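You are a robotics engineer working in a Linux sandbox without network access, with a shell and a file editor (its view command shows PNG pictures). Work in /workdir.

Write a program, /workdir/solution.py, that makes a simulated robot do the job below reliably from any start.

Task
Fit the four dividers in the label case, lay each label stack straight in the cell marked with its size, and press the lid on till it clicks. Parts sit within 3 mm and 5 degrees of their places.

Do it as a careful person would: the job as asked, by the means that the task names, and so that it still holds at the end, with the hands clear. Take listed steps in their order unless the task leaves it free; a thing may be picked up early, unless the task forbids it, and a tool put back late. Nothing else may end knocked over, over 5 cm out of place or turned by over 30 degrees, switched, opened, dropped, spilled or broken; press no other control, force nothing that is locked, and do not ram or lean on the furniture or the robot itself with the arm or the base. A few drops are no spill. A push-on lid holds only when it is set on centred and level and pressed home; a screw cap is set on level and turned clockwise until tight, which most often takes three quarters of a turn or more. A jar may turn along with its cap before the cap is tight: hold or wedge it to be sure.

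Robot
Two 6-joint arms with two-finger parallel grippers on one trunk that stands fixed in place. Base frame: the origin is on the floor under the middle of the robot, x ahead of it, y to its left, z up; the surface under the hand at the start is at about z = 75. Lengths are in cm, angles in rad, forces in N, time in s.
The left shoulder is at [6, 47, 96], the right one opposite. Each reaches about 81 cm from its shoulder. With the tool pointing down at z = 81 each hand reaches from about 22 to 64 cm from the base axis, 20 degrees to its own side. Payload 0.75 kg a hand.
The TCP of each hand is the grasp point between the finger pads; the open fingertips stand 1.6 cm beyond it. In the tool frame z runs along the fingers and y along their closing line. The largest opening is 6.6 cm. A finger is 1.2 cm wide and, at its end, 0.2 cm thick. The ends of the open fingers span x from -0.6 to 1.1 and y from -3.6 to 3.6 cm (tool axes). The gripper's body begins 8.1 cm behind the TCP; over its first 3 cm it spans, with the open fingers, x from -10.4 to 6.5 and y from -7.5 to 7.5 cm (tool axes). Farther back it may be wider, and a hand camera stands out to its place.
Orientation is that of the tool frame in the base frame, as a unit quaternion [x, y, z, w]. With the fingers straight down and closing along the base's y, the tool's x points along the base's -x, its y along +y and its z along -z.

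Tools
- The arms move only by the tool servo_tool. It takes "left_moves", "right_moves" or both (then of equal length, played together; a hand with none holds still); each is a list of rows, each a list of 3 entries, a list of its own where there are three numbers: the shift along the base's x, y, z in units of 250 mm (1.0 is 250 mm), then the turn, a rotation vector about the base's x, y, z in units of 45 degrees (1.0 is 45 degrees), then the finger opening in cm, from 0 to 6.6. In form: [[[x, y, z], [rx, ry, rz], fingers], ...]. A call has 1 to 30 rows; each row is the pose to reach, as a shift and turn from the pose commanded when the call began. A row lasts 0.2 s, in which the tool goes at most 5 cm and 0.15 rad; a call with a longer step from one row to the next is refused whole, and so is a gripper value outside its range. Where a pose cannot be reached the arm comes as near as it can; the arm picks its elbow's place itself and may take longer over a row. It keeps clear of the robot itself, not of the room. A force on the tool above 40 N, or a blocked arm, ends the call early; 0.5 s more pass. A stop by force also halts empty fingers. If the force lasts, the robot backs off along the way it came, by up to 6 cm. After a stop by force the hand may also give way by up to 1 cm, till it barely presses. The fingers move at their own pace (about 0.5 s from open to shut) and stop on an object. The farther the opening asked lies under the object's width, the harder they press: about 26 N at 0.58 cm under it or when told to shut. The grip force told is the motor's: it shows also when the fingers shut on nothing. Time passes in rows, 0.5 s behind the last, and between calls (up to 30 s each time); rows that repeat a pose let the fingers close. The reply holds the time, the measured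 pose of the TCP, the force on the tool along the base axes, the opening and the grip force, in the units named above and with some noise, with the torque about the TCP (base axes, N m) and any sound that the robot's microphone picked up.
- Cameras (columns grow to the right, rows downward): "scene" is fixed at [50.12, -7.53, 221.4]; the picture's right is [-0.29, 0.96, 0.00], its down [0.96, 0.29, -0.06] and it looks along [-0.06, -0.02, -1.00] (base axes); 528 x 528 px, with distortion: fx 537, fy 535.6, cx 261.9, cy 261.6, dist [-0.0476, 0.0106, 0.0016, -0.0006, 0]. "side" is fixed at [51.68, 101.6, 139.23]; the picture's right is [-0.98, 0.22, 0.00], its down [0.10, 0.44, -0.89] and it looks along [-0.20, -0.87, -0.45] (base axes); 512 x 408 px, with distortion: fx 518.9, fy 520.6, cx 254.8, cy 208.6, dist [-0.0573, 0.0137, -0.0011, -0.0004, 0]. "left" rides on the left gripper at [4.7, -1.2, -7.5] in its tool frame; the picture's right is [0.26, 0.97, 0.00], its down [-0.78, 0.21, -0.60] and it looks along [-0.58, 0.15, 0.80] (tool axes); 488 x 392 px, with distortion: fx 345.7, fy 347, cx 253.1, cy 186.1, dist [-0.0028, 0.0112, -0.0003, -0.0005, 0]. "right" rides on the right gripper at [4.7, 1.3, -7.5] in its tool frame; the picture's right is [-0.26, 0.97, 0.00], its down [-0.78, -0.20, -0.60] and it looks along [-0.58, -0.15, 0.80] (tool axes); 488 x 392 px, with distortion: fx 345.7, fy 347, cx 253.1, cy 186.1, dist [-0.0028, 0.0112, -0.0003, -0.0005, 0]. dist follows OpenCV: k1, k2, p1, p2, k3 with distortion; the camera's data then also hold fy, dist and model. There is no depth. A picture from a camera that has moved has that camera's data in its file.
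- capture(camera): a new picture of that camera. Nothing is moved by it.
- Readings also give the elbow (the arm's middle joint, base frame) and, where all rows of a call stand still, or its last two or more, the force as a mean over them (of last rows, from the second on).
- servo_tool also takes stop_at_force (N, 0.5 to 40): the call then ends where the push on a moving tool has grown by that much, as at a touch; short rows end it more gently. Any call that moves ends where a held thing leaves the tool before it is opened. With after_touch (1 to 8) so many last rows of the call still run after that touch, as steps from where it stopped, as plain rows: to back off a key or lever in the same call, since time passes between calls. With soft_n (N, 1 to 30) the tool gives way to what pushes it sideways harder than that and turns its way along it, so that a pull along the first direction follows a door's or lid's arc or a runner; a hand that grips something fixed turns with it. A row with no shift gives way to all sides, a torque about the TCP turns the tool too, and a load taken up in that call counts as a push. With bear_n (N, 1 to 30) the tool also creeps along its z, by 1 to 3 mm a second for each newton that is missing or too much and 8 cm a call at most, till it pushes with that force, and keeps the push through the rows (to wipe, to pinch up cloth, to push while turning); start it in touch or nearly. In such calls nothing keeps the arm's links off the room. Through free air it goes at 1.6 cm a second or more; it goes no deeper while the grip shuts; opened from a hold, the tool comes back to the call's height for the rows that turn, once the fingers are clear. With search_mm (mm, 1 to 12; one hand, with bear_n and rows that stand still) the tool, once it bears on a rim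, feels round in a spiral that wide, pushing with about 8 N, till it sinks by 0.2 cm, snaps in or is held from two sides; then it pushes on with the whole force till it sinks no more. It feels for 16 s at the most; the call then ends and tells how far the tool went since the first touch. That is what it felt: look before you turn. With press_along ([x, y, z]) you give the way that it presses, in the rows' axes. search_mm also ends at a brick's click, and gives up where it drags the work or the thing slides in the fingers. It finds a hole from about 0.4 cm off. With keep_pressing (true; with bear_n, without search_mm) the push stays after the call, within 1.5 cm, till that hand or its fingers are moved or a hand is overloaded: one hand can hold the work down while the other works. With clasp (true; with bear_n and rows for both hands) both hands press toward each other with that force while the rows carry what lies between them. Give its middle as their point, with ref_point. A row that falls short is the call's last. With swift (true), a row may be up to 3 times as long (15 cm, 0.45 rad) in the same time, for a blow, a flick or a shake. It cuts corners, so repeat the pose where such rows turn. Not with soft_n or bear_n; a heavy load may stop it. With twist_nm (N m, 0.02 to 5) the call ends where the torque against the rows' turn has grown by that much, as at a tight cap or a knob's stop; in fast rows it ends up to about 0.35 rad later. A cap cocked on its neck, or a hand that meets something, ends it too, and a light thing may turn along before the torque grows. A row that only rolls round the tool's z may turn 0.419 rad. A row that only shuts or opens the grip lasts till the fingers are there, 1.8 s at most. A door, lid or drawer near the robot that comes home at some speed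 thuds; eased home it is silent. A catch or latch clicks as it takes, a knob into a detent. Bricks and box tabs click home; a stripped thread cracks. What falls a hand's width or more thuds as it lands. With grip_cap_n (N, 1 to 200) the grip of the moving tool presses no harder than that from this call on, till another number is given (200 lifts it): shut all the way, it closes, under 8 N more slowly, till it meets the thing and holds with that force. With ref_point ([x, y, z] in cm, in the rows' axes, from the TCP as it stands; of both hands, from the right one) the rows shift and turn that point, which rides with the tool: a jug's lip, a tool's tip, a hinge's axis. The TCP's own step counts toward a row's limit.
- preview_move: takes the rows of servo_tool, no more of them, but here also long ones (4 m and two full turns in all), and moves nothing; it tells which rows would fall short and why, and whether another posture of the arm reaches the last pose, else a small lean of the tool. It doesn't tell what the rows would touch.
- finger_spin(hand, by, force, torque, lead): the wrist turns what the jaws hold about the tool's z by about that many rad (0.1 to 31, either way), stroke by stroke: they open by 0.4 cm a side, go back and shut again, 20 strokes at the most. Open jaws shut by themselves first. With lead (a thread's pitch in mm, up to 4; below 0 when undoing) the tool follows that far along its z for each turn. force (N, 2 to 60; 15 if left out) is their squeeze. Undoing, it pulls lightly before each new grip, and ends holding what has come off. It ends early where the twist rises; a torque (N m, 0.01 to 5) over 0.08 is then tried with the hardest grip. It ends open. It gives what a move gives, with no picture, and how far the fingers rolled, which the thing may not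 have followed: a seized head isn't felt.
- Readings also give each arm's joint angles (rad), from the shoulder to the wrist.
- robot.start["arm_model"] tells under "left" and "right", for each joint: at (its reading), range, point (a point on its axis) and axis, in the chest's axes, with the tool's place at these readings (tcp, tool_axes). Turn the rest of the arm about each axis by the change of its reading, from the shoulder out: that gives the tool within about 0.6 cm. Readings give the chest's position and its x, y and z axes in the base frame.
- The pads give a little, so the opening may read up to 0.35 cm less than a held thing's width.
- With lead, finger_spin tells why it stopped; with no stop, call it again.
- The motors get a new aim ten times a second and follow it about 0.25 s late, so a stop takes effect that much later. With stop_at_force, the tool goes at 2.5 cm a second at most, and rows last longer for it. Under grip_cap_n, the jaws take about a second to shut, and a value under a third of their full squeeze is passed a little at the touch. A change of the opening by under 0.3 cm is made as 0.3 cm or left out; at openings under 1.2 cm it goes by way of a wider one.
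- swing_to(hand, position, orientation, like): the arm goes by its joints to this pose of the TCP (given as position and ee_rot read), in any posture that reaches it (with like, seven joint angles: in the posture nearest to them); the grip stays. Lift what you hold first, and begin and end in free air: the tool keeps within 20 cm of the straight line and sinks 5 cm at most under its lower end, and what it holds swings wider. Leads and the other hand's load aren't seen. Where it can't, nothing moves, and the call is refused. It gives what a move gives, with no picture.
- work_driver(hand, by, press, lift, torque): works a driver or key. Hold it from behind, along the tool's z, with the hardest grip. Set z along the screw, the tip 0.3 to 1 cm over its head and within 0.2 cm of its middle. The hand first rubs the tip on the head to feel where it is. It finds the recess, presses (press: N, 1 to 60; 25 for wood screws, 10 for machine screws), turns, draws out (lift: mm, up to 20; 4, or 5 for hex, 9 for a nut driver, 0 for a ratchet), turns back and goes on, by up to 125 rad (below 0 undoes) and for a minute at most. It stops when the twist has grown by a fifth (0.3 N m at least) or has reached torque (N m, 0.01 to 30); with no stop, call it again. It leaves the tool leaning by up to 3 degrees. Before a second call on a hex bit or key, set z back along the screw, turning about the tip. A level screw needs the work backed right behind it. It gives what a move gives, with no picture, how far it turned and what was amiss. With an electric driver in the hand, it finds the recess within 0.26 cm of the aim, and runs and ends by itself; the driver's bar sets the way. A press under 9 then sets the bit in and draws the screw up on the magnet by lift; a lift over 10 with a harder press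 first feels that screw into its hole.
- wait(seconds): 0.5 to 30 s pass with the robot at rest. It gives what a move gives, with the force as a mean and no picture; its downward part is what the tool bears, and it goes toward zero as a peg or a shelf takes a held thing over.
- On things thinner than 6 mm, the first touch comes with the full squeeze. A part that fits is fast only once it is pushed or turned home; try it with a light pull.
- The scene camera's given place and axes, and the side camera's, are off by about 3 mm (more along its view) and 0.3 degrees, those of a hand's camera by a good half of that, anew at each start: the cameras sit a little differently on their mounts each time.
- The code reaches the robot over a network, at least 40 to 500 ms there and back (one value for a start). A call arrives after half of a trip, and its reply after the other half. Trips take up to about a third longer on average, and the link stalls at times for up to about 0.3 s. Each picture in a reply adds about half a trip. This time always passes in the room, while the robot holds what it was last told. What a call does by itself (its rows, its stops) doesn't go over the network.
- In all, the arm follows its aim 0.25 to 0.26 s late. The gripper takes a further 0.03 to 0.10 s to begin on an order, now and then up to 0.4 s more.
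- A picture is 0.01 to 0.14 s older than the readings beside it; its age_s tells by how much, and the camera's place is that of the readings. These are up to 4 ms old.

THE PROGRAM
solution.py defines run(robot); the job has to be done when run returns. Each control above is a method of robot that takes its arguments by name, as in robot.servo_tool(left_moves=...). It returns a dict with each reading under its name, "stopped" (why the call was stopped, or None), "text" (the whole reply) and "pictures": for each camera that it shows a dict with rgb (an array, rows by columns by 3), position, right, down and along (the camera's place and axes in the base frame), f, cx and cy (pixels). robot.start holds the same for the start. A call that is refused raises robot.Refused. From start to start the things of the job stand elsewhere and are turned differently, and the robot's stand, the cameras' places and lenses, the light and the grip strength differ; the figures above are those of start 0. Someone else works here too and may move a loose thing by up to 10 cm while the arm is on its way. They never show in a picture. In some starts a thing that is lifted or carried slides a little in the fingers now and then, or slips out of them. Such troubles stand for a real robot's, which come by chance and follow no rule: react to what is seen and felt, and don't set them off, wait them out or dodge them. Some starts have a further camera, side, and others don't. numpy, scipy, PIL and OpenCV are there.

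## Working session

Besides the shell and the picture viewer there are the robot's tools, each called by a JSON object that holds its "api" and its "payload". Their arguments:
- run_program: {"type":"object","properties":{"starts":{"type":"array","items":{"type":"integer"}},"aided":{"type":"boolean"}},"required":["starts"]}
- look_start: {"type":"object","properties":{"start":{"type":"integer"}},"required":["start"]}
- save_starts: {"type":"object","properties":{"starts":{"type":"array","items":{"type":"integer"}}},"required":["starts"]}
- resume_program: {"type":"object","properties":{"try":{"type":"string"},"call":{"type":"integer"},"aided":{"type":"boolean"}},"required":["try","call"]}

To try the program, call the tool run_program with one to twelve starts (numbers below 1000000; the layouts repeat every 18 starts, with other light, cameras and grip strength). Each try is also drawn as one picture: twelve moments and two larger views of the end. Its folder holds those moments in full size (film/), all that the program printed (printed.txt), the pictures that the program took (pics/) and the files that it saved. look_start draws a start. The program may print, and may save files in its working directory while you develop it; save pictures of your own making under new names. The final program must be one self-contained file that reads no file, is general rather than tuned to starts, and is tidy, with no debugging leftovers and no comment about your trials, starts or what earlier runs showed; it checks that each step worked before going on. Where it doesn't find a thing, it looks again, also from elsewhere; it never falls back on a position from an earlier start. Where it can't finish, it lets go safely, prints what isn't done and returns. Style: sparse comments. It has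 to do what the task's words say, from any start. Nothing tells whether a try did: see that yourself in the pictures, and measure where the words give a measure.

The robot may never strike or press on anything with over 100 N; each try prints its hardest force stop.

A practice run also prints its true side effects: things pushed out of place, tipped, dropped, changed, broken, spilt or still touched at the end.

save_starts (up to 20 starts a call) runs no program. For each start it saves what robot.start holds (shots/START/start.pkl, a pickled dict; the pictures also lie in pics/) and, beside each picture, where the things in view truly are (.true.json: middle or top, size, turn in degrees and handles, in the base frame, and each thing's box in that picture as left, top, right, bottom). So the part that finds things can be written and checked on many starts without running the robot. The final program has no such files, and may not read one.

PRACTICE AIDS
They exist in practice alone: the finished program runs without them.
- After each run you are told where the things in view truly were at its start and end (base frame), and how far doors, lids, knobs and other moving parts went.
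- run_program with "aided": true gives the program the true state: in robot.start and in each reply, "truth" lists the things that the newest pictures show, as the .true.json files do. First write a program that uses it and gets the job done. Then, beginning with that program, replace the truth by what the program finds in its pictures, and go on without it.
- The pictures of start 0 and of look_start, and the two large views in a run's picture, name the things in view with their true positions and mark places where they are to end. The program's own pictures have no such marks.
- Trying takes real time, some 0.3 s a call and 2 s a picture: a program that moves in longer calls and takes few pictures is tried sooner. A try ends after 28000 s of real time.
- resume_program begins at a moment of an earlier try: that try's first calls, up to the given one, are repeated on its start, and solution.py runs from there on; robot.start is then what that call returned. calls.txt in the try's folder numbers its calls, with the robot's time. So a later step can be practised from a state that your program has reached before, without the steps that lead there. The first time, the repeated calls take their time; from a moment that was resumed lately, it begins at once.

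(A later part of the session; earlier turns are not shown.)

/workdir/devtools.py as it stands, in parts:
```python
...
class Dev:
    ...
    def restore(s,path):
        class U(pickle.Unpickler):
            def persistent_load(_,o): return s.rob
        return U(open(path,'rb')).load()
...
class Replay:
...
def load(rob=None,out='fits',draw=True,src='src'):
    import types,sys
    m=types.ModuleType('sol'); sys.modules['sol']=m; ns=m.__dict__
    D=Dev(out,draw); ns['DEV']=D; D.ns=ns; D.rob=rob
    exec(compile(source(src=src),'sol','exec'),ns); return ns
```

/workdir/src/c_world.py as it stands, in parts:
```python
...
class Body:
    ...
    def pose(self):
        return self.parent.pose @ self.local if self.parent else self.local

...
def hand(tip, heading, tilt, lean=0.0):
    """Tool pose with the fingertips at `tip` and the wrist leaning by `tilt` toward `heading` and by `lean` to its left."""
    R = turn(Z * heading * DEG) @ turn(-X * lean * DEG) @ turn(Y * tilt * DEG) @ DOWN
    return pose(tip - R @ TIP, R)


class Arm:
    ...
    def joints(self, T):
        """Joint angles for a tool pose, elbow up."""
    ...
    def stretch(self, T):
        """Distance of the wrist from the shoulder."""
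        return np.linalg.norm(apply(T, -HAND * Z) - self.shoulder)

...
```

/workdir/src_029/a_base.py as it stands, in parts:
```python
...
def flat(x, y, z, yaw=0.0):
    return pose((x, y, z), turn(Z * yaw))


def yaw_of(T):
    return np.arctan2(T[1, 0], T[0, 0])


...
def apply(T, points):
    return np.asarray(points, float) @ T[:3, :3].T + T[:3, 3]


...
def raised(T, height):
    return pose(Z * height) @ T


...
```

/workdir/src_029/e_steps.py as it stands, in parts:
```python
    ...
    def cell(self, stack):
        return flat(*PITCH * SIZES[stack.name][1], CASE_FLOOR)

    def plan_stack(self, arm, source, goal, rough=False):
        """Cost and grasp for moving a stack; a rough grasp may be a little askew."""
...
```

```bash
cd /workdir && export OMP_NUM_THREADS=1; cat > t53.py <<'EOF'
import devtools,numpy as np,cv2,sys,itertools
d='runs/030_start3022'
rob=devtools.Replay(d); ns=devtools.load(rob,'/tmp/fits'); globals().update({k:v for k,v in ns.items() if not k.startswith('__')})
DEV.quiet=True
job=DEV.restore(d+'/job359.pkl'); rob.n=359
print('relay',job.relay,'case',job.case.pose[:3,3],yaw_of(job.case.pose)/DEG, 'table',job.world.table.pose[:3,3])
for t in rob.start['truth']['things'] if isinstance(rob.start['truth'],dict) else rob.start['truth']:
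    print(t['name'],t['centre'],t['yaw'])
for s in job.stacks:
    print(s.name,s.pose[:3,3],yaw_of(s.pose)/DEG)
s=job.stacks[3]
goal=job.case.pose@job.cell(s)
for arm in job.arms:
    print(arm.name,[ (job.plan_stack(arm,T,T,r)[0]) for T in (s.pose,goal) for r in (False,True)])
    for tilt in (10,20,30,35,40,45):
        g=hand((STACK[2]-.75+.49*np.sin(tilt*DEG))*Z,90*arm.side,tilt)
        print(tilt,[arm.stretch(T@g) for T in (s.pose,goal)])
for yaw in range(0,-36,-5):
    g=flat(*job.relay,TRAY_FLOOR,yaw*DEG)
    print(yaw,job.plan_stack(job.left,s.pose,g,True)[0],job.plan_stack(job.right,g,goal)[0],job.plan_stack(job.left,g,g,True)[0])
EOF
python t53.py; sed -n 296,505p runs/030_start3022/log.txt
```

```text
relay [49.  6.] case [ 48.8  -11.74  75.01] -4.902503055196681 table [-0.12 -0.9   0.  ]
label case [53.3, -11.3, 76.5] -91.0
long divider [52.7, -26.2, 76.4] 0.0
short divider [52.7, -29.7, 76.4] 0.0
long divider [52.7, -33.2, 76.4] 0.0
short divider [52.7, -36.7, 76.4] 0.0
label stack [55.1, 6.1, 76.5] -90.0
label stack [50.4, 22.9, 76.5] -98.0
label stack [61.9, 14.0, 76.5] -96.0
label stack [49.0, 6.8, 76.5] -101.0
label stack [62.5, 22.0, 76.5] -88.0
label stack [61.2, 5.7, 76.5] -98.0
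label stack [56.4, 22.4, 76.5] -88.0
label stack [49.7, 14.6, 76.5] -90.0
label stack [55.8, 14.3, 76.5] -95.0
case lid [52.7, -50.3, 77.0] -90.0
label stack tray [55.8, 14.3, 75.6] -95.0
L [62.27 13.23 75.4 ] -6.0679772411859325
M [50.78 22.24 75.4 ] -6.0679772411859325
S [54.3  -6.12 75.41] -5.47802388977093
XXXL [61.51  4.98 75.4 ] -12.067977241185938
XXL [62.78 21.48 75.4 ] -0.06797724118592505
XL [49.39 -5.66 75.41] -4.815561380399949
6XL [ 43.26 -17.38  75.41] -4.136696115980024
5XL [ 43.72 -11.34  75.41] -5.299345176857372
4XL [56.78 21.74 75.4 ] 5.932022758814082
left [inf, inf, inf, inf]
10 [np.float64(68.041888195181), np.float64(74.28647752819425)]
20 [np.float64(66.74071324740103), np.float64(71.51001560710762)]
30 [np.float64(65.69325867943887), np.float64(68.99419741715056)]
35 [np.float64(65.27852008528319), np.float64(67.86793765551194)]
40 [np.float64(64.94262240343136), np.float64(66.8472770658369)]
45 [np.float64(64.68928327023494), np.float64(65.94497229458152)]
right [inf, inf, 10, 10]
10 [np.float64(72.7898547938209), np.float64(48.94967190290074)]
20 [np.float64(69.87893497010407), np.float64(46.8768979668977)]
30 [np.float64(67.2298533197901), np.float64(45.1327870650441)]
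35 [np.float64(66.03959703859792), np.float64(44.413292217104875)]
40 [np.float64(64.95805052614944), np.float64(43.809902056773964)]
45 [np.float64(63.999066243406794), np.float64(43.33201772441102)]
0 inf inf 15
-5 inf inf 15
-10 inf 53.22394218039545 19.125729789857218
-15 inf 44.3680719146257 20.04854590112057
-20 inf 37.021034974965055 26.62571590743191
-25 inf 35 30
-30 inf 35 35.54785597130483
-35 inf inf 40
  t325 c215 r n2 [49.3 -7.1 84.3] err [ 0.6  1.1 -0.6] [0.1 0.1 0.4] F [ 1.  1. -3.] g 6.6  
  fit62 r case n637 share 0.91 0.85 rms 0.19 sur 1 hue 1.00 
  fit63 r XL n46 share 1.00 1.00 rms 0.21 sur 0 hue 1.00 
placed [ 0.06  0.01 -0.   -0.   -0.    0.09] true [0.07 0.02 0.  ] 0 0
c216 == S 0
  t329 c217 l n12 [54.9  7.1 83.1] err [ -2.7   1.7 -14.4] [ 0.9  0.5 -0.2] F [ 1. -1.  2.] g 6.6  
  t329 c217 r n14 [ 34.2 -44.2  93. ] err [ 2.2  4.  14.5] [ 1.3 -0.7  0.5] F [ 4. -1. -1.] g 6.6  
  fit64 l finge n58 share 0.91 0.82 rms 0.17 sur 0 hue 1.00 
  fit65 l S n76 share 0.80 0.73 rms 0.45 sur 1 hue 1.00 
  fit66 l S n76 share 0.83 0.77 rms 0.50 sur 1 hue 1.00 
  t331 c219 l n3 [55.4  7.1 81. ] err [1.6 2.2 0.3] [-0.3  0.5  0.2] F [-7.  4.  2.] g 6.6  
  fit67 l S n76 share 0.78 0.62 rms 0.37 sur 0 hue 0.61 
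  fit68 l S n76 share 0.78 0.62 rms 0.36 sur 0 hue 0.61 
  fit69 l S n76 share 0.78 0.62 rms 0.36 sur 0 hue 0.61 
  fit70 l S n76 share 0.78 0.62 rms 0.36 sur 0 hue 0.61 
  fit71 l S n76 share 0.34 0.17 rms 0.18 sur 1 hue 0.46 FAIL
  pick true-est [-0.15  0.49]
  t333 c221 l n2 [55.1  6.8 80.2] err [-1.4 -1.1  0.9] [-0.2  0.   0.2] F [ 1. -0.  2.] g 3.8  
  t334 c222 l n4 [55.4  7.  78.5] err [1.3 1.2 0.5] [0. 0. 0.] F [-7.  4.  1.] g 3.8  
  t336 c223 l n2 [55.3  6.8 78.5] err [-0.1 -0.7  0.4] [ 0.1  0.  -0.2] F [ 6. -3. -1.] g 3.8  
  t337 c224 l n1 [55.2  6.8 78.3] err [0. 0. 0.] [0. 0. 0.] F [ 6. -4. -1.] g 2.64  
  t338 c225 l n4 [55.1  6.7 80.7] err [-0.6 -0.6 -5.9] [ 0.3  0.5 -0. ] F [ 0. -0. -3.] g 2.64  
  t340 c226 l n6 [49.5  7.  82.1] err [-0.  -0.7  7.4] [-0.9 -0.1 -0.3] F [-0. -0.  1.] g 2.64  
  fit72 l S n32 share 0.97 0.90 rms 0.22 sur 0 hue 0.44 FAIL
  fit73 l S n32 share 0.97 0.90 rms 0.21 sur 0 hue 0.44 FAIL
  fit74 l S n32 share 0.97 0.90 rms 0.22 sur 0 hue 0.44 FAIL
  fit75 l S n30 share 0.97 0.88 rms 0.31 sur 0 hue 0.43 FAIL
  fit76 l S n32 share 0.97 0.90 rms 0.22 sur 0 hue 0.44 FAIL
  fit77 l S n32 share 0.97 0.90 rms 0.23 sur 0 hue 0.47 
  t343 c228 l n5 [49.5  7.2 78.2] err [-0.7  0.3  0.1] [-0.1  0.2  0.1] F [-7.  4.  1.] g 2.64  
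  t344 c229 l n1 [49.6  7.2 78.3] err [0. 0. 0.] [0. 0. 0.] F [-3.  2.  2.] g 4.04  
  t346 c230 l n5 [49.6  7.2 80.9] err [ 0.6  0.2 -3.7] [0.  0.3 0.5] F [ 1. -2. -2.] g 4.04  
  t350 c231 r n18 [47.9  4.7 82.9] err [ -5.   -1.5 -15.7] [-1.6  0.6 -0.1] F [0. 1. 2.] g 6.6  
  t350 c231 l n12 [34.2 37.7 93. ] err [ 2.1 -1.2 14.5] [-0.2 -1.1 -0.7] F [ 3.  0. -1.] g 4.04  
  fit78 r S n76 share 0.81 0.63 rms 0.44 sur 0 hue 1.00 
  t352 c233 r n2 [48.8  4.5 80.8] err [ 3.7 -4.6 -1.9] [-0.3  0.3 -0.4] F [-1. -1.  2.] g 6.6  
  fit79 r S n66 share 0.91 0.82 rms 0.54 sur 0 hue 1.00 
  pick true-est [-0.2   0.41]
  t353 c235 r n1 [48.4  5.  80.2] err [-0.6  0.9  0.9] [0.2 0.1 0.2] F [-4. -4.  3.] g 3.8  
  t354 c236 r n3 [48.3  5.1 78.7] err [-1.4  1.1  1.9] [0.3 0.1 0.4] F [-4. -4.  1.] g 3.8  
  t355 c237 r n1 [48.5  5.1 78.7] err [-0.   1.3  1.9] [ 0.3 -0.1  0. ] F [-3. -3.  1.] g 3.8  
  t356 c238 r n1 [48.6  4.9 78.6] err [ 1.  -0.7  0.6] [-0.1 -0.2 -0.4] F [-0. -1.  1.] g 3.8  
  t356 c239 r n1 [48.5  5.  78.5] err [-0.2 -0.1 -0.1] [-0.1 -0.1  0.2] F [-4. -4.  2.] g 3.8  
  t358 c240 r n1 [48.5  4.9 78.4] err [0. 0. 0.] [0. 0. 0.] F [-4. -4.  2.] g 2.64  
  t359 c241 r n5 [48.5  4.8 80.7] err [-0.5 -1.  -7. ] [-0.8  0.6 -0. ] F [ 0.  2. -3.] g 2.64  
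  t361 c242 r n6 [54.4 -7.4 84.3] err [2.4 0.  3.4] [ 1.   0.8 -0.5] F [ 8.  6. -2.] g 2.64  
  fit80 r case n299 share 0.94 0.89 rms 0.19 sur 0 hue 1.00 
  fit81 r S n30 share 1.00 1.00 rms 0.23 sur 0 hue 1.00 
  rel [ 0.22  0.08  5.85  0.98  0.79 -0.58] true [0.28 0.09 5.8 ] -1 1
  t363 c244 r n5 [54.  -7.2 81.8] err [-2.   2.   3.6] [ 0.6 -0.3  0.4] F [1. 1. 2.] g 2.64  
  t364 c245 r n2 [54.2 -7.5 81.4] err [ 0.  -0.8 -0.1] [-0.2 -0.2  0.3] F [-7. -4.  0.] g 2.64  
  fit82 r case n242 share 0.86 0.77 rms 0.20 sur 0 hue 1.00 
  fit83 r S n30 share 1.00 1.00 rms 0.16 sur 0 hue 1.00 
  rel [ 0.   -0.09  3.   -0.24 -0.24  0.18] true [-0.   -0.13  3.  ] 0 1
  t366 c247 r n3 [54.3 -7.4 79.7] err [ 1.1 -0.4  1.5] [-0.1 -0.2 -0.1] F [-4. -2.  2.] g 2.64  
  t367 c248 r n3 [54.  -7.5 78.8] err [-1.5 -1.1 -1.9] [-0.1  0.3 -0.1] F [-2. -1.  2.] g 2.64  
    trim 3 [ 0.   -0.03] -0.22
  down [-0.02  0.03  0.31  0.56 -0.26  0.22] 0.43
  t371 c252 r n1 [54.1 -7.5 78.6] err [0. 0. 0.] [0. 0. 0.] F [-2. -1.  2.] g 3.04  
  t373 c253 r n5 [54.2 -7.5 81.2] err [ 0.7 -0.5 -4. ] [-0.3  0.2 -0.1] F [ 0.  1. -3.] g 3.04  
  t374 c254 r n2 [54.2 -7.5 84.2] err [ 0.2  0.7 -0.4] [ 0.3  0.1 -0.1] F [ 1.  0. -3.] g 6.6  
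  fit84 r case n444 share 0.94 0.89 rms 0.20 sur 6 hue 1.00 
  fit85 r S n46 share 1.00 1.00 rms 0.11 sur 2 hue 1.00 
placed [-0.22 -0.04  0.    0.   -0.   -0.08] true [-0.21 -0.04  0.  ] -1 0
S: it lies askew
  (trouble at call 255 )
c255 == S 1
  t377 c256 l n11 [ 3.5 22.3 99.9] err [3.  0.9 1.3] [ 0.1 -0.4 -0.1] F [-0.  0. -2.] g 4.04  
  t382 c257 r n24 [  3.6 -22.  101.6] err [ 4.3  2.  18.6] [ 1.4 -0.2  1.1] F [ 0.  4. -0.] g 6.6  
case 0.75 [ 49.   -11.75] -6.0
L 1.78 [62.25 13.25] -6.0
M 1.6 [50.75 22.25] -6.0
XXXL 1.81 [61.5  5. ] -12.0
XXL 1.66 [62.75 21.5 ] 0.0
6XL 1.53 [55.75 13.75] 0.0
5XL 1.7 [50. 14.] 6.0
4XL 1.59 [56.75 21.75] 6.0
  t388 c259 r n21 [54.1 -7.8 83.4] err [ -2.8  -4.1 -14.4] [-0.9  1.2 -0.6] F [1. 0. 1.] g 6.6  
  t388 c259 l n10 [33.9 25.5 91.2] err [-0.5 -0.7 -3.7] [0.5 0.5 0.1] F [-1.  0.  0.] g 4.04  
  fit86 r S n46 share 1.00 1.00 rms 0.12 sur 1 hue 1.00 
  t390 c261 r n2 [53.9 -6.8 81.5] err [-2.3  4.1  1.5] [ 0.1 -0.1  0.3] F [1. 1. 2.] g 6.6  
  fit87 r S n46 share 1.00 1.00 rms 0.13 sur 0 hue 1.00 
  pick true-est [-0.15  0.42]
  t391 c263 r n1 [54.2 -7.3 80.3] err [ 0.4 -0.8 -1.1] [ 0.2  0.1 -0. ] F [2. 0. 1.] g 3.28  
  t392 c264 r n2 [54.  -7.1 78.9] err [-1.9  1.2  0.6] [0.1 0.1 0.1] F [0. 0. 1.] g 3.28  
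  t393 c265 r n2 [54.3 -7.3 78.7] err [ 1.  -0.5 -1.2] [-0.1  0.   0.2] F [-3. -2.  2.] g 3.28  
  t394 c266 r n1 [54.4 -7.2 78.7] err [0. 0. 0.] [0. 0. 0.] F [-2. -1.  2.] g 2.64  
  t396 c267 r n5 [54.4 -7.3 81.2] err [ 0.4 -0.7 -4.6] [-0.5  0.5 -0.1] F [ 1.  0. -3.] g 2.64  
  t396 c268 r n1 [54.5 -7.1 84.3] err [1.5 0.9 0.8] [ 0.3 -0.2 -0.1] F [ 0. -0. -3.] g 2.64  
  fit88 r case n327 share 0.91 0.86 rms 0.21 sur 0 hue 1.00 
  fit89 r S n31 share 1.00 1.00 rms 0.23 sur 0 hue 1.00 
  rel [ 0.13  0.15  5.56  0.46 -0.27 -0.14] true [0.07 0.17 5.5 ] 0 0
  t398 c270 r n5 [54.3 -7.2 82.1] err [-1.3  0.   4.1] [ 0.6 -0.3  0. ] F [0. 0. 2.] g 2.64  
  t399 c271 r n2 [54.4 -7.2 81.7] err [-0.5  0.3  0.1] [-0.3 -0.3  0.4] F [-7. -5.  1.] g 2.64  
  fit90 r case n262 share 0.88 0.80 rms 0.22 sur 0 hue 1.00 
  fit91 r S n31 share 1.00 1.00 rms 0.27 sur 0 hue 1.00 
  rel [-0.05  0.05  3.02 -0.24 -0.3   0.48] true [-0.13  0.16  3.  ] 1 0
  t401 c273 r n4 [54.3 -7.3 79.7] err [-0.7 -0.7 -1.3] [-0.2 -0.1 -0. ] F [-0.  1.  2.] g 2.64  
  t402 c274 r n3 [54.6 -7.1 79.4] err [1.6 0.9 2.9] [ 0.1 -0.1 -0.1] F [-4. -3.  1.] g 2.64  
  t403 c275 r n2 [54.5 -7.2 79.1] err [0.5 0.1 0. ] [ 0.1 -0.   0.1] F [2. 1. 1.] g 2.64  
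    trim 0 [-0.01  0.05] -0.09
  down [ 0.05  0.02  0.36  0.08 -0.01  0.09] 0.36
  t404 c276 r n1 [54.4 -7.2 78.9] err [0. 0. 0.] [0. 0. 0.] F [-1. -0.  1.] g 3.04  
  t406 c277 r n5 [54.4 -7.3 81.5] err [-0.1 -0.5 -4.5] [-0.3  0.7  0.2] F [ 0. -0. -2.] g 3.04  
  t407 c278 r n2 [54.5 -7.2 84.5] err [0.6 0.7 0.3] [ 0.2  0.1 -0.2] F [ 1.  1. -4.] g 6.6  
  fit92 r case n498 share 0.91 0.84 rms 0.23 sur 1 hue 1.00 
  fit93 r S n46 share 1.00 1.00 rms 0.16 sur 1 hue 1.00 
placed [-0.11 -0.04  0.    0.   -0.   -0.57] true [-0.12  0.06  0.  ] 0 0
c279 == 5XL 0
  t411 c280 l n7 [49.4 15.1 83.8] err [-4.6  2.  -8.5] [ 0.3  0.6 -0.2] F [1. 1. 2.] g 6.6  
  t411 c280 r n14 [ 34.2 -44.3  93.3] err [ 1.5  3.8 18.1] [ 1.2 -1.  -0.3] F [ 5. -1. -1.] g 6.6  
  fit94 l 5XL n76 share 0.96 0.94 rms 0.43 sur 2 hue 1.00 
  t413 c282 l n4 [50.1 15.1 81.3] err [ 0.8 -0.   1.4] [-0.1 -0.   0.4] F [-5.  3.  2.] g 6.6  
  fit95 l 5XL n76 share 0.86 0.82 rms 0.51 sur 1 hue 1.00 
  pick true-est [-0.32  0.42]
  t414 c284 l n2 [50.  15.1 80.2] err [-0.4  0.2 -0.6] [-0.1 -0.1 -0.3] F [ 1. -0.  2.] g 3.8  
  t415 c285 l n2 [49.9 15.  78.7] err [-1.6 -0.5  0.4] [-0.1 -0.1 -0.1] F [ 1. -0.  2.] g 3.8  
  t416 c286 l n2 [50.1 15.2 78.7] err [0.5 1.2 0.3] [-0.2  0.2 -0. ] F [-5.  2.  1.] g 3.8  
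  t418 c287 l n1 [50.1 15.2 78.7] err [0. 0. 0.] [0. 0. 0.] F [-3.  2.  2.] g 2.64  
  t420 c288 l n5 [50.2 15.2 81.5] err [ 1.   0.3 -2.4] [0.  0.  0.3] F [-0.  0. -4.] g 2.64  
  t421 c289 l n5 [48.9  7.  81.5] err [-3.9  0.  -2.2] [ 0.5  0.9 -0.5] F [-4.  3.  1.] g 2.64  
  fit96 l 5XL n31 share 0.94 0.89 rms 0.22 sur 1 hue 1.00 
  t423 c291 l n4 [49.5  6.9 79. ] err [ 2.4 -0.7  2.4] [-0.3 -0.7  0.2] F [1. 0. 2.] g 2.64  
  t424 c292 l n1 [49.5  6.9 78.9] err [0. 0. 0.] [0. 0. 0.] F [-2.  1.  2.] g 4.04  
  t426 c293 l n5 [49.9  6.9 81.7] err [ 3.7 -0.5 -1.3] [-0.3 -0.5  0.4] F [ 2. -1. -3.] g 4.04  
  t430 c294 r n17 [48.7  4.5 83. ] err [ -3.   -2.1 -15.4] [-1.5  0.2  0.6] F [1. 0. 1.] g 6.6  
  t430 c294 l n13 [34.2 37.3 93. ] err [ 1.5 -2.9 14.6] [-0.5 -1.1 -0.1] F [ 4.  0. -0.] g 4.04  
  fit97 r 5XL n76 share 0.90 0.82 rms 0.44 sur 0 hue 1.00 
  t431 c296 r n2 [49.3  4.4 80.9] err [ 2.5 -3.2 -1.2] [-0.   0.3 -0.3] F [1. 1. 1.] g 6.6  
  fit98 r 5XL n60 share 0.93 0.88 rms 0.34 sur 0 hue 1.00 
  pick true-est [-0.21  0.32]
  t432 c298 r n2 [49.1  5.  80.5] err [0.8 2.3 4. ] [ 0.5 -0.6 -0.3] F [1. 1. 2.] g 3.8  
  t433 c299 r n1 [49.   4.6 80.1] err [ 0.3 -1.5 -0.1] [ 0.   0.1 -0.2] F [-5. -5.  0.] g 3.8  
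  t434 c300 r n2 [49.   4.6 78.3] err [-0.3 -1.2 -2.5] [-0.5  0.6 -0. ] F [-5. -6.  1.] g 3.8  
  t435 c301 r n2 [48.9  4.7 78.1] err [-1.2 -0.7 -4.2] [-0.4  0.3  0. ] F [ 5.  4. -3.] g 3.8  
  t436 c302 r n1 [48.9  4.8 78.2] err [-1.4 -0.2 -3.2] [-0.1  0.1  0.1] F [ 7.  6. -3.] g 3.8  
  t437 c303 r n2 [49.   4.8 78.5] err [ 0.3  0.1 -0.2] [ 0.1 -0.2 -0. ] F [ 4.  3. -2.] g 3.8  
  t439 c304 r n1 [49.2  4.8 78.8] err [0. 0. 0.] [0. 0. 0.] F [ 0. -0. -2.] g 2.64  
  t440 c305 r n4 [49.4  4.8 81.7] err [ 1.5 -0.1 -1.9] [-0.3  0.2  0. ] F [ 1.  1. -3.] g 2.64  
  t442 c306 r n7 [ 43.9 -12.3  85.5] err [ 1.1  2.1 11.9] [ 1.3  0.1 -0.1] F [ 4.  2. -2.] g 2.64  
  fit99 r case n205 share 0.92 0.82 rms 0.33 sur 1 hue 1.00 
  fit100 r 5XL n30 share 1.00 1.00 rms 0.23 sur 1 hue 1.00 
  rel [ 0.12  0.26  6.84  1.31  0.1  -0.21] true [0.07 0.16 6.9 ] 0 1
  t444 c308 r n6 [ 43.5 -12.5  81.7] err [-2.6 -0.1  0.3] [ 0.1 -0.4  0.2] F [2. 1. 2.] g 2.64  
  t445 c309 r n2 [ 43.7 -12.6  81.7] err [ 0.1 -0.2  0.2] [-0.4  0.2 -0.2] F [-4. -2.  2.] g 2.64  
  fit101 r case n191 share 0.93 0.88 rms 0.36 sur 0 hue 1.00 
  fit102 r 5XL n30 share 1.00 1.00 rms 0.25 sur 0 hue 1.00 
  rel [-0.01 -0.09  3.02 -0.47  0.15 -0.17] true [ 0.09 -0.14  3.1 ] 0 1
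  t447 c311 r n4 [ 43.8 -12.7  79.7] err [ 0.2 -1.4 -0.7] [0.  0.2 0.1] F [-1. -1.  1.] g 2.64  
  t448 c312 r n2 [ 43.7 -12.4  79.2] err [-0.6  0.9 -0.2] [0.1 0.2 0.1] F [0. 0. 2.] g 2.64  
    trim 3 [ 0.03 -0.02] 0.17
  down [-0.   -0.06  0.25 -0.59 -0.24 -0.17] 0.44
  t452 c316 r n1 [ 43.7 -12.4  79. ] err [0. 0. 0.] [0. 0. 0.] F [0. 0. 1.] g 3.04  
  t454 c317 r n5 [ 43.8 -12.2  82.1] err [1.3 2.1 1. ] [ 0.2 -0.4 -0.1] F [ 2.  2. -3.] g 3.04  
  t455 c318 r n2 [ 43.7 -12.3  85. ] err [-0.6 -0.4 -1.2] [0.1 0.2 0. ] F [ 1.  0. -3.] g 6.6  
  fit103 r case n389 share 0.91 0.83 rms 0.28 sur 0 hue 1.00 
  fit104 r 5XL n46 share 1.00 1.00 rms 0.17 sur 0 hue 1.00 
placed [-0.   -0.04 -0.   -0.   -0.   -0.4 ] true [-0.02 -0.05  0.  ] 0 0
c319 == 6XL 0
  t458 c320 l n11 [55.4 14.7 83.5] err [ -3.    0.8 -11.2] [ 0.7  1.  -0.1] F [ 1. -0.  2.] g 6.6  
  t458 c320 r n12 [ 34.2 -44.4  92.3] err [2.1 1.7 8.1] [ 0.9 -0.2 -0.2] F [ 4. -1. -1.] g 6.6  
  fit105 l 6XL n76 share 0.93 0.88 rms 0.53 sur 2 hue 1.00 
  t460 c322 l n3 [56.3 15.  81.2] err [ 1.6  2.3 -0. ] [-0.2  0.1  0.5] F [-6.  3.  2.] g 6.6  
  fit106 l 6XL n76 share 0.81 0.69 rms 0.45 sur 0 hue 1.00 
  pick true-est [-0.26  0.46]
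  t461 c324 l n1 [56.2 14.6 80.2] err [ 0.5 -1.5 -0.2] [-0.3 -0.3 -0.1] F [-6.  3.  1.] g 3.8  
  t462 c325 l n3 [55.8 14.8 78.4] err [-3.7  0.6 -2.2] [ 0.3  0.7 -0.3] F [-3.  2.  2.] g 3.8  
  t463 c326 l n2 [56.5 14.9 78.7] err [3.3 1.6 0.8] [-0.2 -0.2  0.2] F [-8.  3.  2.] g 3.8  
  t464 c327 l n2 [56.1 14.6 78.5] err [ 0.  -0.8 -1.3] [ 0.2 -0.1 -0.2] F [ 7. -4. -3.] g 3.8  
  t466 c328 l n1 [56.1 14.6 78.5] err [0. 0. 0.] [0. 0. 0.] F [ 6. -3.  0.] g 2.64  
  t468 c329 l n5 [56.2 14.7 81.3] err [ 0.9  0.  -2.2] [ 0.1 -0.1  0.3] F [ 5. -2. -3.] g 2.64  
  t469 c330 l n6 [49.   6.7 81.9] err [-2.4 -0.6  4.3] [-0.3  0.  -0.5] F [ 0. -0.  2.] g 2.64  
  fit107 l 6XL n29 share 0.93 0.87 rms 0.13 sur 0 hue 1.00 
  t471 c332 l n5 [49.3  6.9 78.5] err [ 1.1  1.6 -0. ] [0.1 0.  0.1] F [-5.  3.  2.] g 2.64  
  t472 c333 l n1 [49.4  7.  78.5] err [0. 0. 0.] [0. 0. 0.] F [-3.  3.  2.] g 4.04  
  t474 c334 l n5 [49.6  7.2 81.1] err [ 2.3  2.  -4.2] [0.3 0.2 0.4] F [ 2. -2. -3.] g 4.04  
  t478 c335 r n18 [48.3  4.7 82.9] err [ -4.8  -2.4 -16.2] [-1.9  0.7  0.4] F [-0. -2.  1.] g 6.6  
  t478 c335 l n12 [34.2 37.5 93.1] err [ 1.6 -3.  15.5] [-0.6 -1.1  0.2] F [ 5. -0. -1.] g 4.04  
  fit108 r 6XL n76 share 0.79 0.61 rms 0.52 sur 1 hue 1.00 
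  t480 c337 r n2 [49.2  4.6 80.8] err [ 3.3 -4.  -1.7] [-0.5  0.1 -0.5] F [-2. -2.  2.] g 6.6  
  fit109 r 6XL n66 share 0.96 0.93 rms 0.48 sur 1 hue 1.00 
  pick true-est [-0.13  0.37]
  t481 c339 r n1 [48.9  5.1 80.3] err [0.6 1.2 2.5] [ 0.5 -0.5  0.1] F [1. 1. 2.] g 3.8  
  t482 c340 r n4 [48.8  5.1 78.7] err [-0.4  1.2  2.3] [ 0.4 -0.1  0.1] F [-6. -5.  2.] g 3.8  
  t483 c341 r n1 [48.8  5.  78.4] err [ 0.1 -0.3 -1.1] [-0.4  0.2 -0. ] F [-7. -7.  2.] g 3.8  
  t485 c342 r n1 [48.8  5.  78.4] err [0. 0. 0.] [0. 0. 0.] F [-6. -6.  3.] g 2.64  
  t486 c343 r n5 [48.8  4.9 80.7] err [-0.4 -0.3 -6.5] [-0.4  0.5  0. ] F [ 1.  2. -4.] g 2.64  
  t488 c344 r n7 [ 44.1 -12.4  85.1] err [ 3.7  1.9 12.2] [ 1.1 -0.1 -0.3] F [ 4.  2. -2.] g 2.64  
  fit110 r case n195 share 0.91 0.82 rms 0.32 sur 0 hue 1.00 
  fit111 r 6XL n30 share 1.00 1.00 rms 0.22 sur 0 hue 1.00 
  rel [ 0.37  6.34  6.77  1.11 -0.09 -0.37] true [0.37 6.29 6.7 ] 0 1
  t490 c346 r n2 [ 43.2 -18.8  84.2] err [ 0.1 -0.9  2.8] [ 0.3 -0.3  0.2] F [ 5.  2. -3.] g 2.64  
  t491 c347 r n5 [ 43.  -18.7  81.4] err [-2.5  0.2  0.5] [0.  0.  0.1] F [1. 0. 1.] g 2.64  
  t492 c348 r n2 [ 43.2 -18.7  81.3] err [-0.2 -0.1 -1.1] [-0.1  0.1  0.1] F [-4. -2.  1.] g 2.64  
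  fit112 r case n103 share 0.97 0.94 rms 0.29 sur 0 hue 1.00 
  fit113 r 6XL n30 share 1.00 1.00 rms 0.22 sur 0 hue 1.00 
  rel [-0.01 -0.03  2.89 -0.06  0.09  0.1 ] true [ 0.12 -0.06  2.9 ] 1 1
  t494 c350 r n4 [ 43.2 -18.8  79.6] err [ 0.1 -1.2  1. ] [-0.2 -0.  -0.1] F [ 0. -0.  2.] g 2.64  
  t495 c351 r n2 [ 43.1 -18.5  78.8] err [-0.8  1.9 -0.6] [ 0.  -0.1  0.1] F [-2. -1.  2.] g 2.64  
    trim 3 [-0.04 -0.03] -0.24
  down [-0.02  0.03  0.28 -0.36 -0.38  0.24] 0.43
  t500 c356 r n1 [ 43.2 -18.6  78.7] err [0. 0. 0.] [0. 0. 0.] F [-3. -0.  2.] g 3.04  
  t502 c357 r n5 [ 43.2 -18.6  81.6] err [ 0.1  0.3 -0.6] [ 0.1 -0.2  0. ] F [ 1. -0. -3.] g 3.04  
  t503 c358 r n3 [ 43.2 -14.4  84.5] err [-0.4 -0.2 -1.1] [ 0.2 -0.   0.2] F [-0.  0. -3.] g 6.6  
  fit114 r case n260 share 0.90 0.80 rms 0.25 sur 4 hue 1.00 
  fit115 r 6XL n46 share 1.00 1.00 rms 0.13 sur 0 hue 1.00 
placed [ 0.05  0.01  0.   -0.    0.    0.77] true [0.01 0.03 0.  ] 1 0
c359 == XXXL 0
XXXL: it is out of reach
  (trouble at call 359 )
```

View /workdir/runs/030_start3022/film.png

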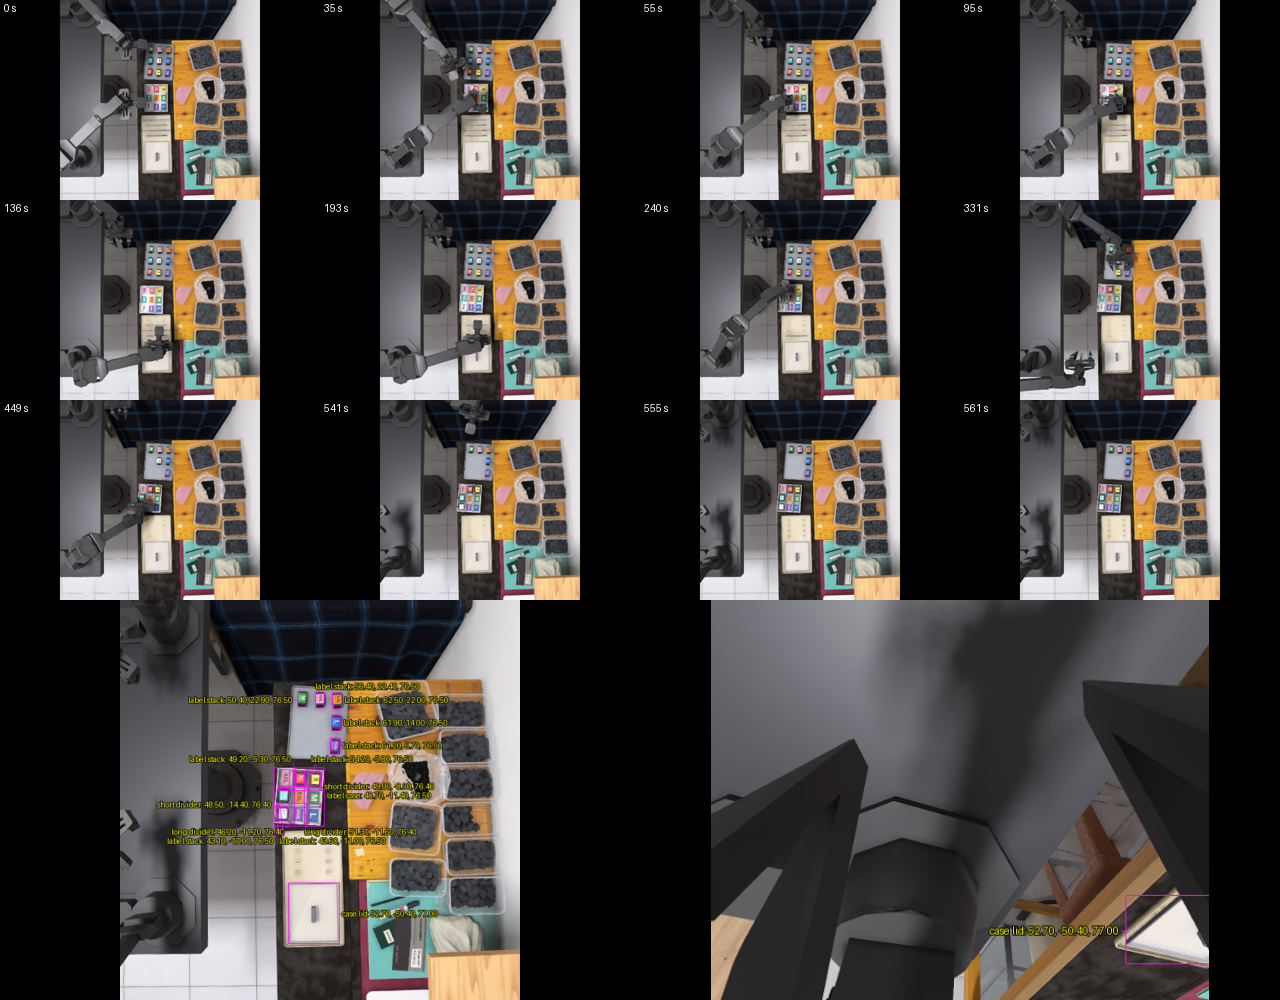

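```bash
cd /workdir && export OMP_NUM_THREADS=1; cat >> t53.py <<'EOF'
print('---')
print(rob.start['arm_model']['left'])
arm=job.left
for T in (s.pose,flat(61.2,5.7,75.4,-8*DEG),flat(*job.relay,75.4,-20*DEG),flat(*job.relay,75.4,-10*DEG)):
  print(T[:3,3])
  for heading,tilt,lean in ((105,35,15),(180,35,0),(180,35,-15),(180,40,0),(180,40,-10),(180,40,-15),(165,40,-15),(180,45,-15)):
    g=hand((STACK[2]-.75+.49*np.sin(tilt*DEG))*Z,heading,tilt,lean)
    print(heading,tilt,lean,'stretch %.1f'%max(arm.stretch(raised(T@g,h)) for h in (0,3)),arm.joints(T@g)-arm.offset,apply(T@g,HOUSING)[0])
EOF
python t53.py | sed -n '/---/,$p'; cat t39.py; python t39.py 030 | head -30; grep -l "start" /dev/null; ls runs | grep -E "start(3004|2014|16|3022)$"
```

```text
---
{'at': [0.77545, 0.39357, 0.0, 1.35507, 0.00052, 1.40866, 0.77109], 'range': [[-3.05433, 3.05433], [-1.81514, 1.22173], [0.0, 0.0], [0.03491, 3.10669], [-3.05433, 3.05433], [-1.8326, 2.19911], [-3.05433, 3.05433]], 'point': [[6.0, 47.0, -4.8], [6.0, 47.0, 0.0], [6.0, 47.0, 0.0], [18.14, 35.1, 25.42], [32.2, 21.32, 21.88], [39.23, 14.43, 20.11], [39.11, 14.54, 9.64]], 'axis': [[0.0, 0.0, -1.0], [0.7001, 0.7141, 0.0], [0.0, 0.0, 0.0], [0.7001, 0.7141, 0.0], [-0.7028, 0.689, 0.1769], [0.7, 0.7142, -0.0005], [0.0116, -0.0107, 0.9999]], 'slides': [False, False, False, False, False, False, False], 'tcp': [39.0, 14.64, 0.14], 'tool_axes': [[-0.9999, 0.0034, 0.0109], [0.0035, 0.9999, 0.0106], [-0.0108, 0.0107, -0.9999]]}
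[61.51  4.98 75.4 ]
105 35 15 stretch 58.4 [0.49 1.13 0.75 0.62 0.81 1.79] [60.28 19.35 79.1 ]
180 35 0 stretch 58.4 [ 0.7   1.12  0.75 -0.34  0.81 -2.37] [47.42  8.   79.16]
180 35 -15 stretch 56.2 [ 0.63  1.02  0.97 -0.05  0.53 -2.49] [47.52  8.48 79.1 ]
180 40 0 stretch 57.1 [ 0.72  1.07  0.88 -0.5   0.68 -2.21] [47.31  8.02 77.93]
180 40 -10 stretch 55.7 [ 0.67  1.02  1.01 -0.36  0.49 -2.24] [47.33  8.13 77.92]
180 40 -15 stretch 55.1 [ 0.65  1.    1.06 -0.25  0.4  -2.29] [47.34  8.19 77.91]
165 40 -15 stretch 55.0 [ 0.58  0.99  1.07  0.37  0.39 -3.12] [48.65 11.75 77.91]
180 45 -15 stretch 54.1 [ 0.67  0.98  1.14 -0.6   0.31 -1.94] [47.27  7.87 76.72]
[61.2  5.7 75.4]
105 35 15 stretch 57.2 [0.5  1.07 0.88 0.61 0.72 1.84] [58.95 19.95 79.1 ]
180 35 0 stretch 58.2 [ 0.71  1.11  0.77 -0.39  0.83 -2.27] [46.93  7.71 79.16]
180 35 -15 stretch 55.7 [ 0.64  1.    1.02 -0.16  0.52 -2.33] [47.   8.2 79.1]
180 40 0 stretch 57.0 [ 0.73  1.07  0.9  -0.55  0.71 -2.11] [46.81  7.72 77.93]
180 40 -10 stretch 55.4 [ 0.68  1.    1.04 -0.47  0.51 -2.08] [46.83  7.84 77.92]
180 40 -15 stretch 54.6 [ 0.66  0.98  1.1  -0.4   0.41 -2.09] [46.84  7.89 77.91]
165 40 -15 stretch 54.2 [ 0.59  0.96  1.13  0.23  0.34 -2.93] [47.89 11.54 77.91]
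180 45 -15 stretch 53.7 [ 0.68  0.97  1.17 -0.76  0.35 -1.73] [46.79  7.57 76.72]
[49.   6.  75.4]
105 35 15 stretch 48.5 [0.58 0.77 1.49 0.97 0.55 1.32] [49.76 20.4  79.1 ]
180 35 0 stretch 48.1 [ 0.83  0.75  1.52 -0.65  0.47 -2.01] [35.45 10.93 79.16]
180 35 -15 stretch 46.0 [ 0.74  0.71  1.62 -0.21  0.19 -2.34] [35.63 11.4  79.1 ]
180 40 0 stretch 46.8 [ 0.85  0.74  1.58 -0.97  0.41 -1.69] [35.35 10.97 77.93]
180 40 -10 stretch 45.5 [ 0.79  0.71  1.65 -1.04  0.23 -1.53] [35.39 11.08 77.92]
180 40 -15 stretch 44.8 [ 0.76  0.7   1.68 -1.21  0.13 -1.33] [35.41 11.13 77.91]
165 40 -15 stretch 44.9 [0.68 0.7  1.68 1.4  0.16 2.09] [37.2  14.47 77.91]
180 45 -15 stretch 43.9 [ 0.79  0.71  1.73 -2.04  0.21 -0.49] [35.29 10.82 76.72]
[49.   6.  75.4]
105 35 15 stretch 47.2 [0.62 0.73 1.56 0.95 0.4  1.49] [47.25 20.32 79.1 ]
180 35 0 stretch 49.4 [ 0.87  0.78  1.44 -0.69  0.61 -1.81] [34.8   8.5  79.16]
180 35 -15 stretch 46.5 [ 0.79  0.72  1.6  -0.69  0.29 -1.7 ] [34.89  9.   79.1 ]
180 40 0 stretch 48.3 [ 0.89  0.77  1.5  -0.92  0.57 -1.58] [34.69  8.52 77.93]
180 40 -10 stretch 46.4 [ 0.84  0.73  1.6  -1.05  0.38 -1.37] [34.71  8.64 77.92]
180 40 -15 stretch 45.5 [ 0.82  0.72  1.65 -1.19  0.29 -1.18] [34.72  8.69 77.91]
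165 40 -15 stretch 44.7 [ 0.74  0.7   1.69 -0.81  0.06 -1.81] [35.91 12.3  77.91]
180 45 -15 stretch 44.8 [ 0.84  0.73  1.68 -1.59  0.35 -0.77] [34.66  8.37 76.72]
import devtools,glob,re,sys,pickle,numpy as np
from scipy.spatial.transform import Rotation as Ro
for d in sorted(sum([glob.glob(f'runs/{a}_*') for a in sys.argv[1:]],[])):
    f=open(d+'/tape.pkl','rb'); n=-1; rows=[]
    while True:
        try: name,kw,r=pickle.load(f)
        except Exception: break
        n+=1
        for l in r['text'].split('\n'):
            if 'out of reach' in l or 'short by' in l:
                s=l.split()[0]; z=Ro.from_quat(r[s+'_ee_rot']).as_matrix()
                rows.append((n,s[0],np.round(r[s+'_position'],1),np.round(z[:,2],2),np.round(z[:,0],2),re.sub(r'.*\(row \d+: ','',l)[:70]))
    print(d,len(rows)); last=-9
    for q in rows:
        if q[0]>last+12: print('   ',*q)
        last=q[0]
runs/030_start3013 0
runs/030_start3014 0
runs/030_start3018 0
runs/030_start3019 0
runs/030_start3020 0
runs/030_start3021 0
runs/030_start3022 0
runs/030_start3023 0
runs/030_start3024 0
runs/030_start3025 0
runs/030_start3026 0
runs/030_start3027 0
023_start2014
024_start2014
027_start2014
028_start3004
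030_start3022
```

```bash
cd /workdir && export OMP_NUM_THREADS=1; ls shots | head -60 | tr '\n' ' '; ls shots/0 shots/0/pics; cat ed.py; grep -n "width" src/*.py | grep -v "height, width\|width, length"; for d in runs/028_start3004 runs/027_start2014; do grep -n "== XXXL" -A 26 $d/log.txt | cut -c1-150; done
```

```text
0 1 10 11 12 13 14 15 16 17 2 2000 2001 2002 2003 2004 2005 2006 2007 2008 2009 2010 2011 2012 2013 2014 2015 2016 2017 2018 2019 2020 2021 2022 2023 2024 2025 2026 2027 2028 2029 2030 2031 2032 2033 2034 2035 2036 2037 2038 2039 3 4 5 6 7 8 9 shots/0:
pics
start.pkl

shots/0/pics:
000_left.json
000_left.png
000_left.true.json
000_right.json
000_right.png
000_right.true.json
000_scene.json
000_scene.png
000_scene.true.json
000_side.json
000_side.png
000_side.true.json
A,B,C,D,E=['src/%s.py'%p for p in ('a_base','b_see','c_world','d_job','e_steps')]
def sub(f,a,b):
    s=open(f).read(); assert s.count(a)==1,(f,a,s.count(a)); open(f,'w').write(s.replace(a,b))
def between(f,a,b,new):
    s=open(f).read(); i=s.index(a); j=s.index(b,i); open(f,'w').write(s[:i]+new+s[j:])
src/a_base.py:166:    edges = outline(block(0, 0, 0, (width, BAND, height)), colour, GREY, lambda u, v: u[1] or v[1] or u[2] + v[2] < 1)
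src/a_base.py:168:        edges += outline(block(0, s * (length - end) / 2, 0, (width - 0.06, end, height - 0.03)), DARK, GREY,
src/a_base.py:173:            edges += edge((t * width / 2, y, 0.8), (t * width / 2, y, height - 0.2), s * Y, colour, DARK, t * X)
src/b_see.py:60:        inside = (u >= 2) & (u < width - 2) & (v >= 2) & (v < height - 2)
src/b_see.py:61:        return inside & (self.mask[np.clip(v, 0, height - 1), np.clip(u, 0, width - 1)] == 0)
src/c_world.py:10:        self.size, self.length, self.width = np.array(size), max(size[:2]), min(size[:2])
src/d_job.py:48:            if arm.load and arm.gap < 0.4 * arm.load.width:
src/e_steps.py:23:        if not 0.4 * thing.width < arm.gap < thing.width + 0.5:
src/e_steps.py:49:        self.release(arm, thing.width + 1.3)
484:c356 == XXXL 0
485-  t614 c357 l n13 [60.6  6.1 83.1] err [ -1.8  -0.9 -13. ] [0.8 0.7 0.3] F [1. 0. 1.] g 6.59  
486-  t614 c357 r n8 [ 34.2 -33.3  92.2] err [1.8 1.5 6.3] [ 0.4 -0.1  0.1] F [ 4.  1. -1.] g 6.59  
487-  fit105 l XXXL n60 share 0.94 0.88 rms 0.35 sur 1 hue 1.00 
488-  t616 c359 l n3 [61.2  6.5 80.9] err [ 0.6  2.9 -0.5] [0.1 0.  0.1] F [-8.  4.  2.] g 6.59  
489-  fit106 l XXXL n76 share 0.74 0.50 rms 0.46 sur 12 hue 1.00 
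490-  pick true-est [-0.12  0.56]
491-  t618 c361 l n2 [60.7  6.1 80.1] err [-2.  -1.7  0.9] [-0.1 -0.  -0.6] F [ 1. -0.  2.] g 3.81  
492-  t620 c362 l n4 [61.   6.2 78.7] err [1.  0.  2.3] [-0.2 -0.3 -0.1] F [-3.  3.  3.] g 3.81  
493-  t621 c363 l n1 [60.8  6.3 78.3] err [-0.1  0.3 -1.1] [-0.1  0.1 -0.1] F [-5.  3.  1.] g 3.81  
494-  t623 c364 l n1 [60.9  6.3 78.3] err [0. 0. 0.] [0. 0. 0.] F [-6.  4.  3.] g 2.89  
495-  t625 c365 l n5 [60.8  6.5 80.5] err [-1.3  1.8 -8.7] [0.4 1.  0.4] F [ 2. -1. -3.] g 2.89  
496-  t627 c366 l n6 [48.8  6.9 82.5] err [ 0.4 -1.8 11.8] [-0.7 -0.7 -0.4] F [ 1. -0.  2.] g 2.89  
497-  fit107 l XXXL n35 share 0.28 0.25 rms 0.81 sur 0 hue 1.00 FAIL
498-  fit108 l XXXL n34 share 0.32 0.25 rms 0.69 sur 0 hue 1.00 FAIL
499-  fit109 l XXXL n36 share 0.28 0.24 rms 0.71 sur 1 hue 1.00 FAIL
500-  fit110 l XXXL n35 share 0.28 0.21 rms 0.60 sur 0 hue 1.00 FAIL
501-  fit111 l XXXL n38 share 0.26 0.21 rms 0.76 sur 1 hue 1.00 FAIL
502-  fit112 l XXXL n39 share 0.33 0.24 rms 0.70 sur 14 hue 1.00 FAIL
503-  fit113 l XXXL n40 share 0.25 0.13 rms 0.54 sur 5 hue 1.00 FAIL
504-  t631 c368 l n6 [48.8  7.  78.4] err [-0.3 -1.   1.2] [-0.3  0.1 -0. ] F [-4.  3.  4.] g 2.89  
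505-  t632 c369 l n1 [48.8  7.  78.2] err [0. 0. 0.] [0. 0. 0.] F [-3.  1.  2.] g 3.96  
506-  t634 c370 l n5 [48.6  7.2 80.8] err [-1.4  1.7 -4.2] [ 0.4  0.4 -0. ] F [ 2. -1. -4.] g 3.96  
507-  t638 c371 r n13 [48.2  4.3 83. ] err [ -3.6  -1.8 -14.9] [-1.5  0.4  0. ] F [-2. -2.  0.] g 6.59  
508-  t638 c371 l n10 [34.4 28.  92.8] err [ 3.9 -2.9 12.2] [-0.8 -1.2  0.2] F [ 3. -1. -1.] g 3.96  
509-  fit114 r XXXL n76 share 0.79 0.59 rms 0.37 sur 5 hue 1.00 
510-  fit115 r XXXL n76 share 0.74 0.55 rms 0.50 sur 7 hue 1.00 
438:c333 == XXXL 0
439-  t522 c334 l n12 [60.6  6.9 83. ] err [ -1.7   0.1 -14.8] [ 0.4  0.7 -0.2] F [ 2. -0.  2.] g 6.6  
440-  t522 c334 r n8 [ 34.1 -33.   92.1] err [0.7 2.2 5.6] [ 0.5 -0.5  0.5] F [ 4.  1. -0.] g 6.6  
441-  fit84 l XXXL n66 share 0.72 rms 0.44 sur 2 hue 1.00 
442-  t524 c336 l n3 [60.9  6.9 81. ] err [2.4 1.8 0.5] [0.1 0.4 0.5] F [-8.  3.  2.] g 6.6  
443-  fit85 l XXXL n66 share 0.62 rms 0.45 sur 1 hue 1.00 
444-  pick true-est [-0.28  0.44]
445-  t526 c338 l n2 [60.5  6.6 80. ] err [-2.  -1.9 -0.3] [-0.  -0.  -0.3] F [ 1. -1.  1.] g 3.79  
446-  t528 c339 l n3 [60.8  6.9 78.6] err [1.  1.2 1.5] [ 0.2 -0.1  0.1] F [-7.  4.  2.] g 3.79  
447-  t529 c340 l n1 [60.7  6.8 78.3] err [ 0.2  0.3 -1.4] [-0.2  0.1  0. ] F [-6.  3.  3.] g 3.79  
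448-  t530 c341 l n1 [60.8  6.7 78.3] err [0. 0. 0.] [0. 0. 0.] F [-8.  4.  2.] g 2.9  
449-  t532 c342 l n5 [60.5  6.8 80.4] err [-2.9  1.2 -8.9] [ 0.3  0.9 -0. ] F [ 1. -1. -2.] g 2.88  
450-  t534 c343 l n6 [48.8  7.4 82.5] err [ 4.  -2.8 12.4] [-0.9 -1.  -0.2] F [ 0. -0.  1.] g 2.88  
451-  fit86 l XXXL n35 share 0.40 rms 0.52 sur 0 hue 1.00 FAIL
452-  fit87 l XXXL n36 share 0.59 rms 0.60 sur 1 hue 1.00 
453-  t537 c345 l n6 [48.4  8.1 78.4] err [-1.   2.6  1.2] [-0.   0.1  0.3] F [1. 0. 2.] g 2.88  
454-  t538 c346 l n1 [48.4  8.2 78.3] err [0. 0. 0.] [0. 0. 0.] F [-0.  0.  2.] g 3.98  
455-  t540 c347 l n5 [48.3  8.5 81.1] err [-1.1  3.3 -2.2] [0.4 0.7 0.7] F [ 2. -2. -3.] g 3.98  
456-  t544 c348 r n13 [47.7  4.9 82.7] err [ -2.8  -4.  -17.9] [-1.7  0.4 -0.1] F [-3. -2.  3.] g 6.6  
457-  t544 c348 l n10 [34.3 28.2 92.7] err [ 3.5 -3.4 11.5] [-0.8 -0.8 -0.6] F [ 4. -2. -2.] g 3.98  
458-  fit88 r XXXL n76 share 0.58 rms 0.43 sur 1 hue 1.00 
459-  t546 c350 r n3 [48.2  5.2 81.2] err [ 2.4 -1.7  2.4] [ 0.4 -0.2 -0.4] F [-5. -5.  0.] g 6.6  
460-  fit89 r XXXL n60 share 0.77 rms 0.47 sur 0 hue 1.00 
461-  pick true-est [-0.1  0.3]
462-  t547 c352 r n1 [47.9  5.7 80.4] err [-0.5  2.5  3.1] [ 0.4 -0.1  0. ] F [-2. -4.  1.] g 3.79  
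463-  t549 c353 r n2 [48.1  5.3 80.1] err [ 1.6 -0.8 -0.2] [ 0.2 -0.1  0.1] F [0. 1. 1.] g 3.79  
464-  t550 c354 r n2 [47.7  5.3 78.4] err [-2.1 -0.9 -1.1] [-0.3  0.5 -0.1] F [-3. -3.  1.] g 3.79  
```

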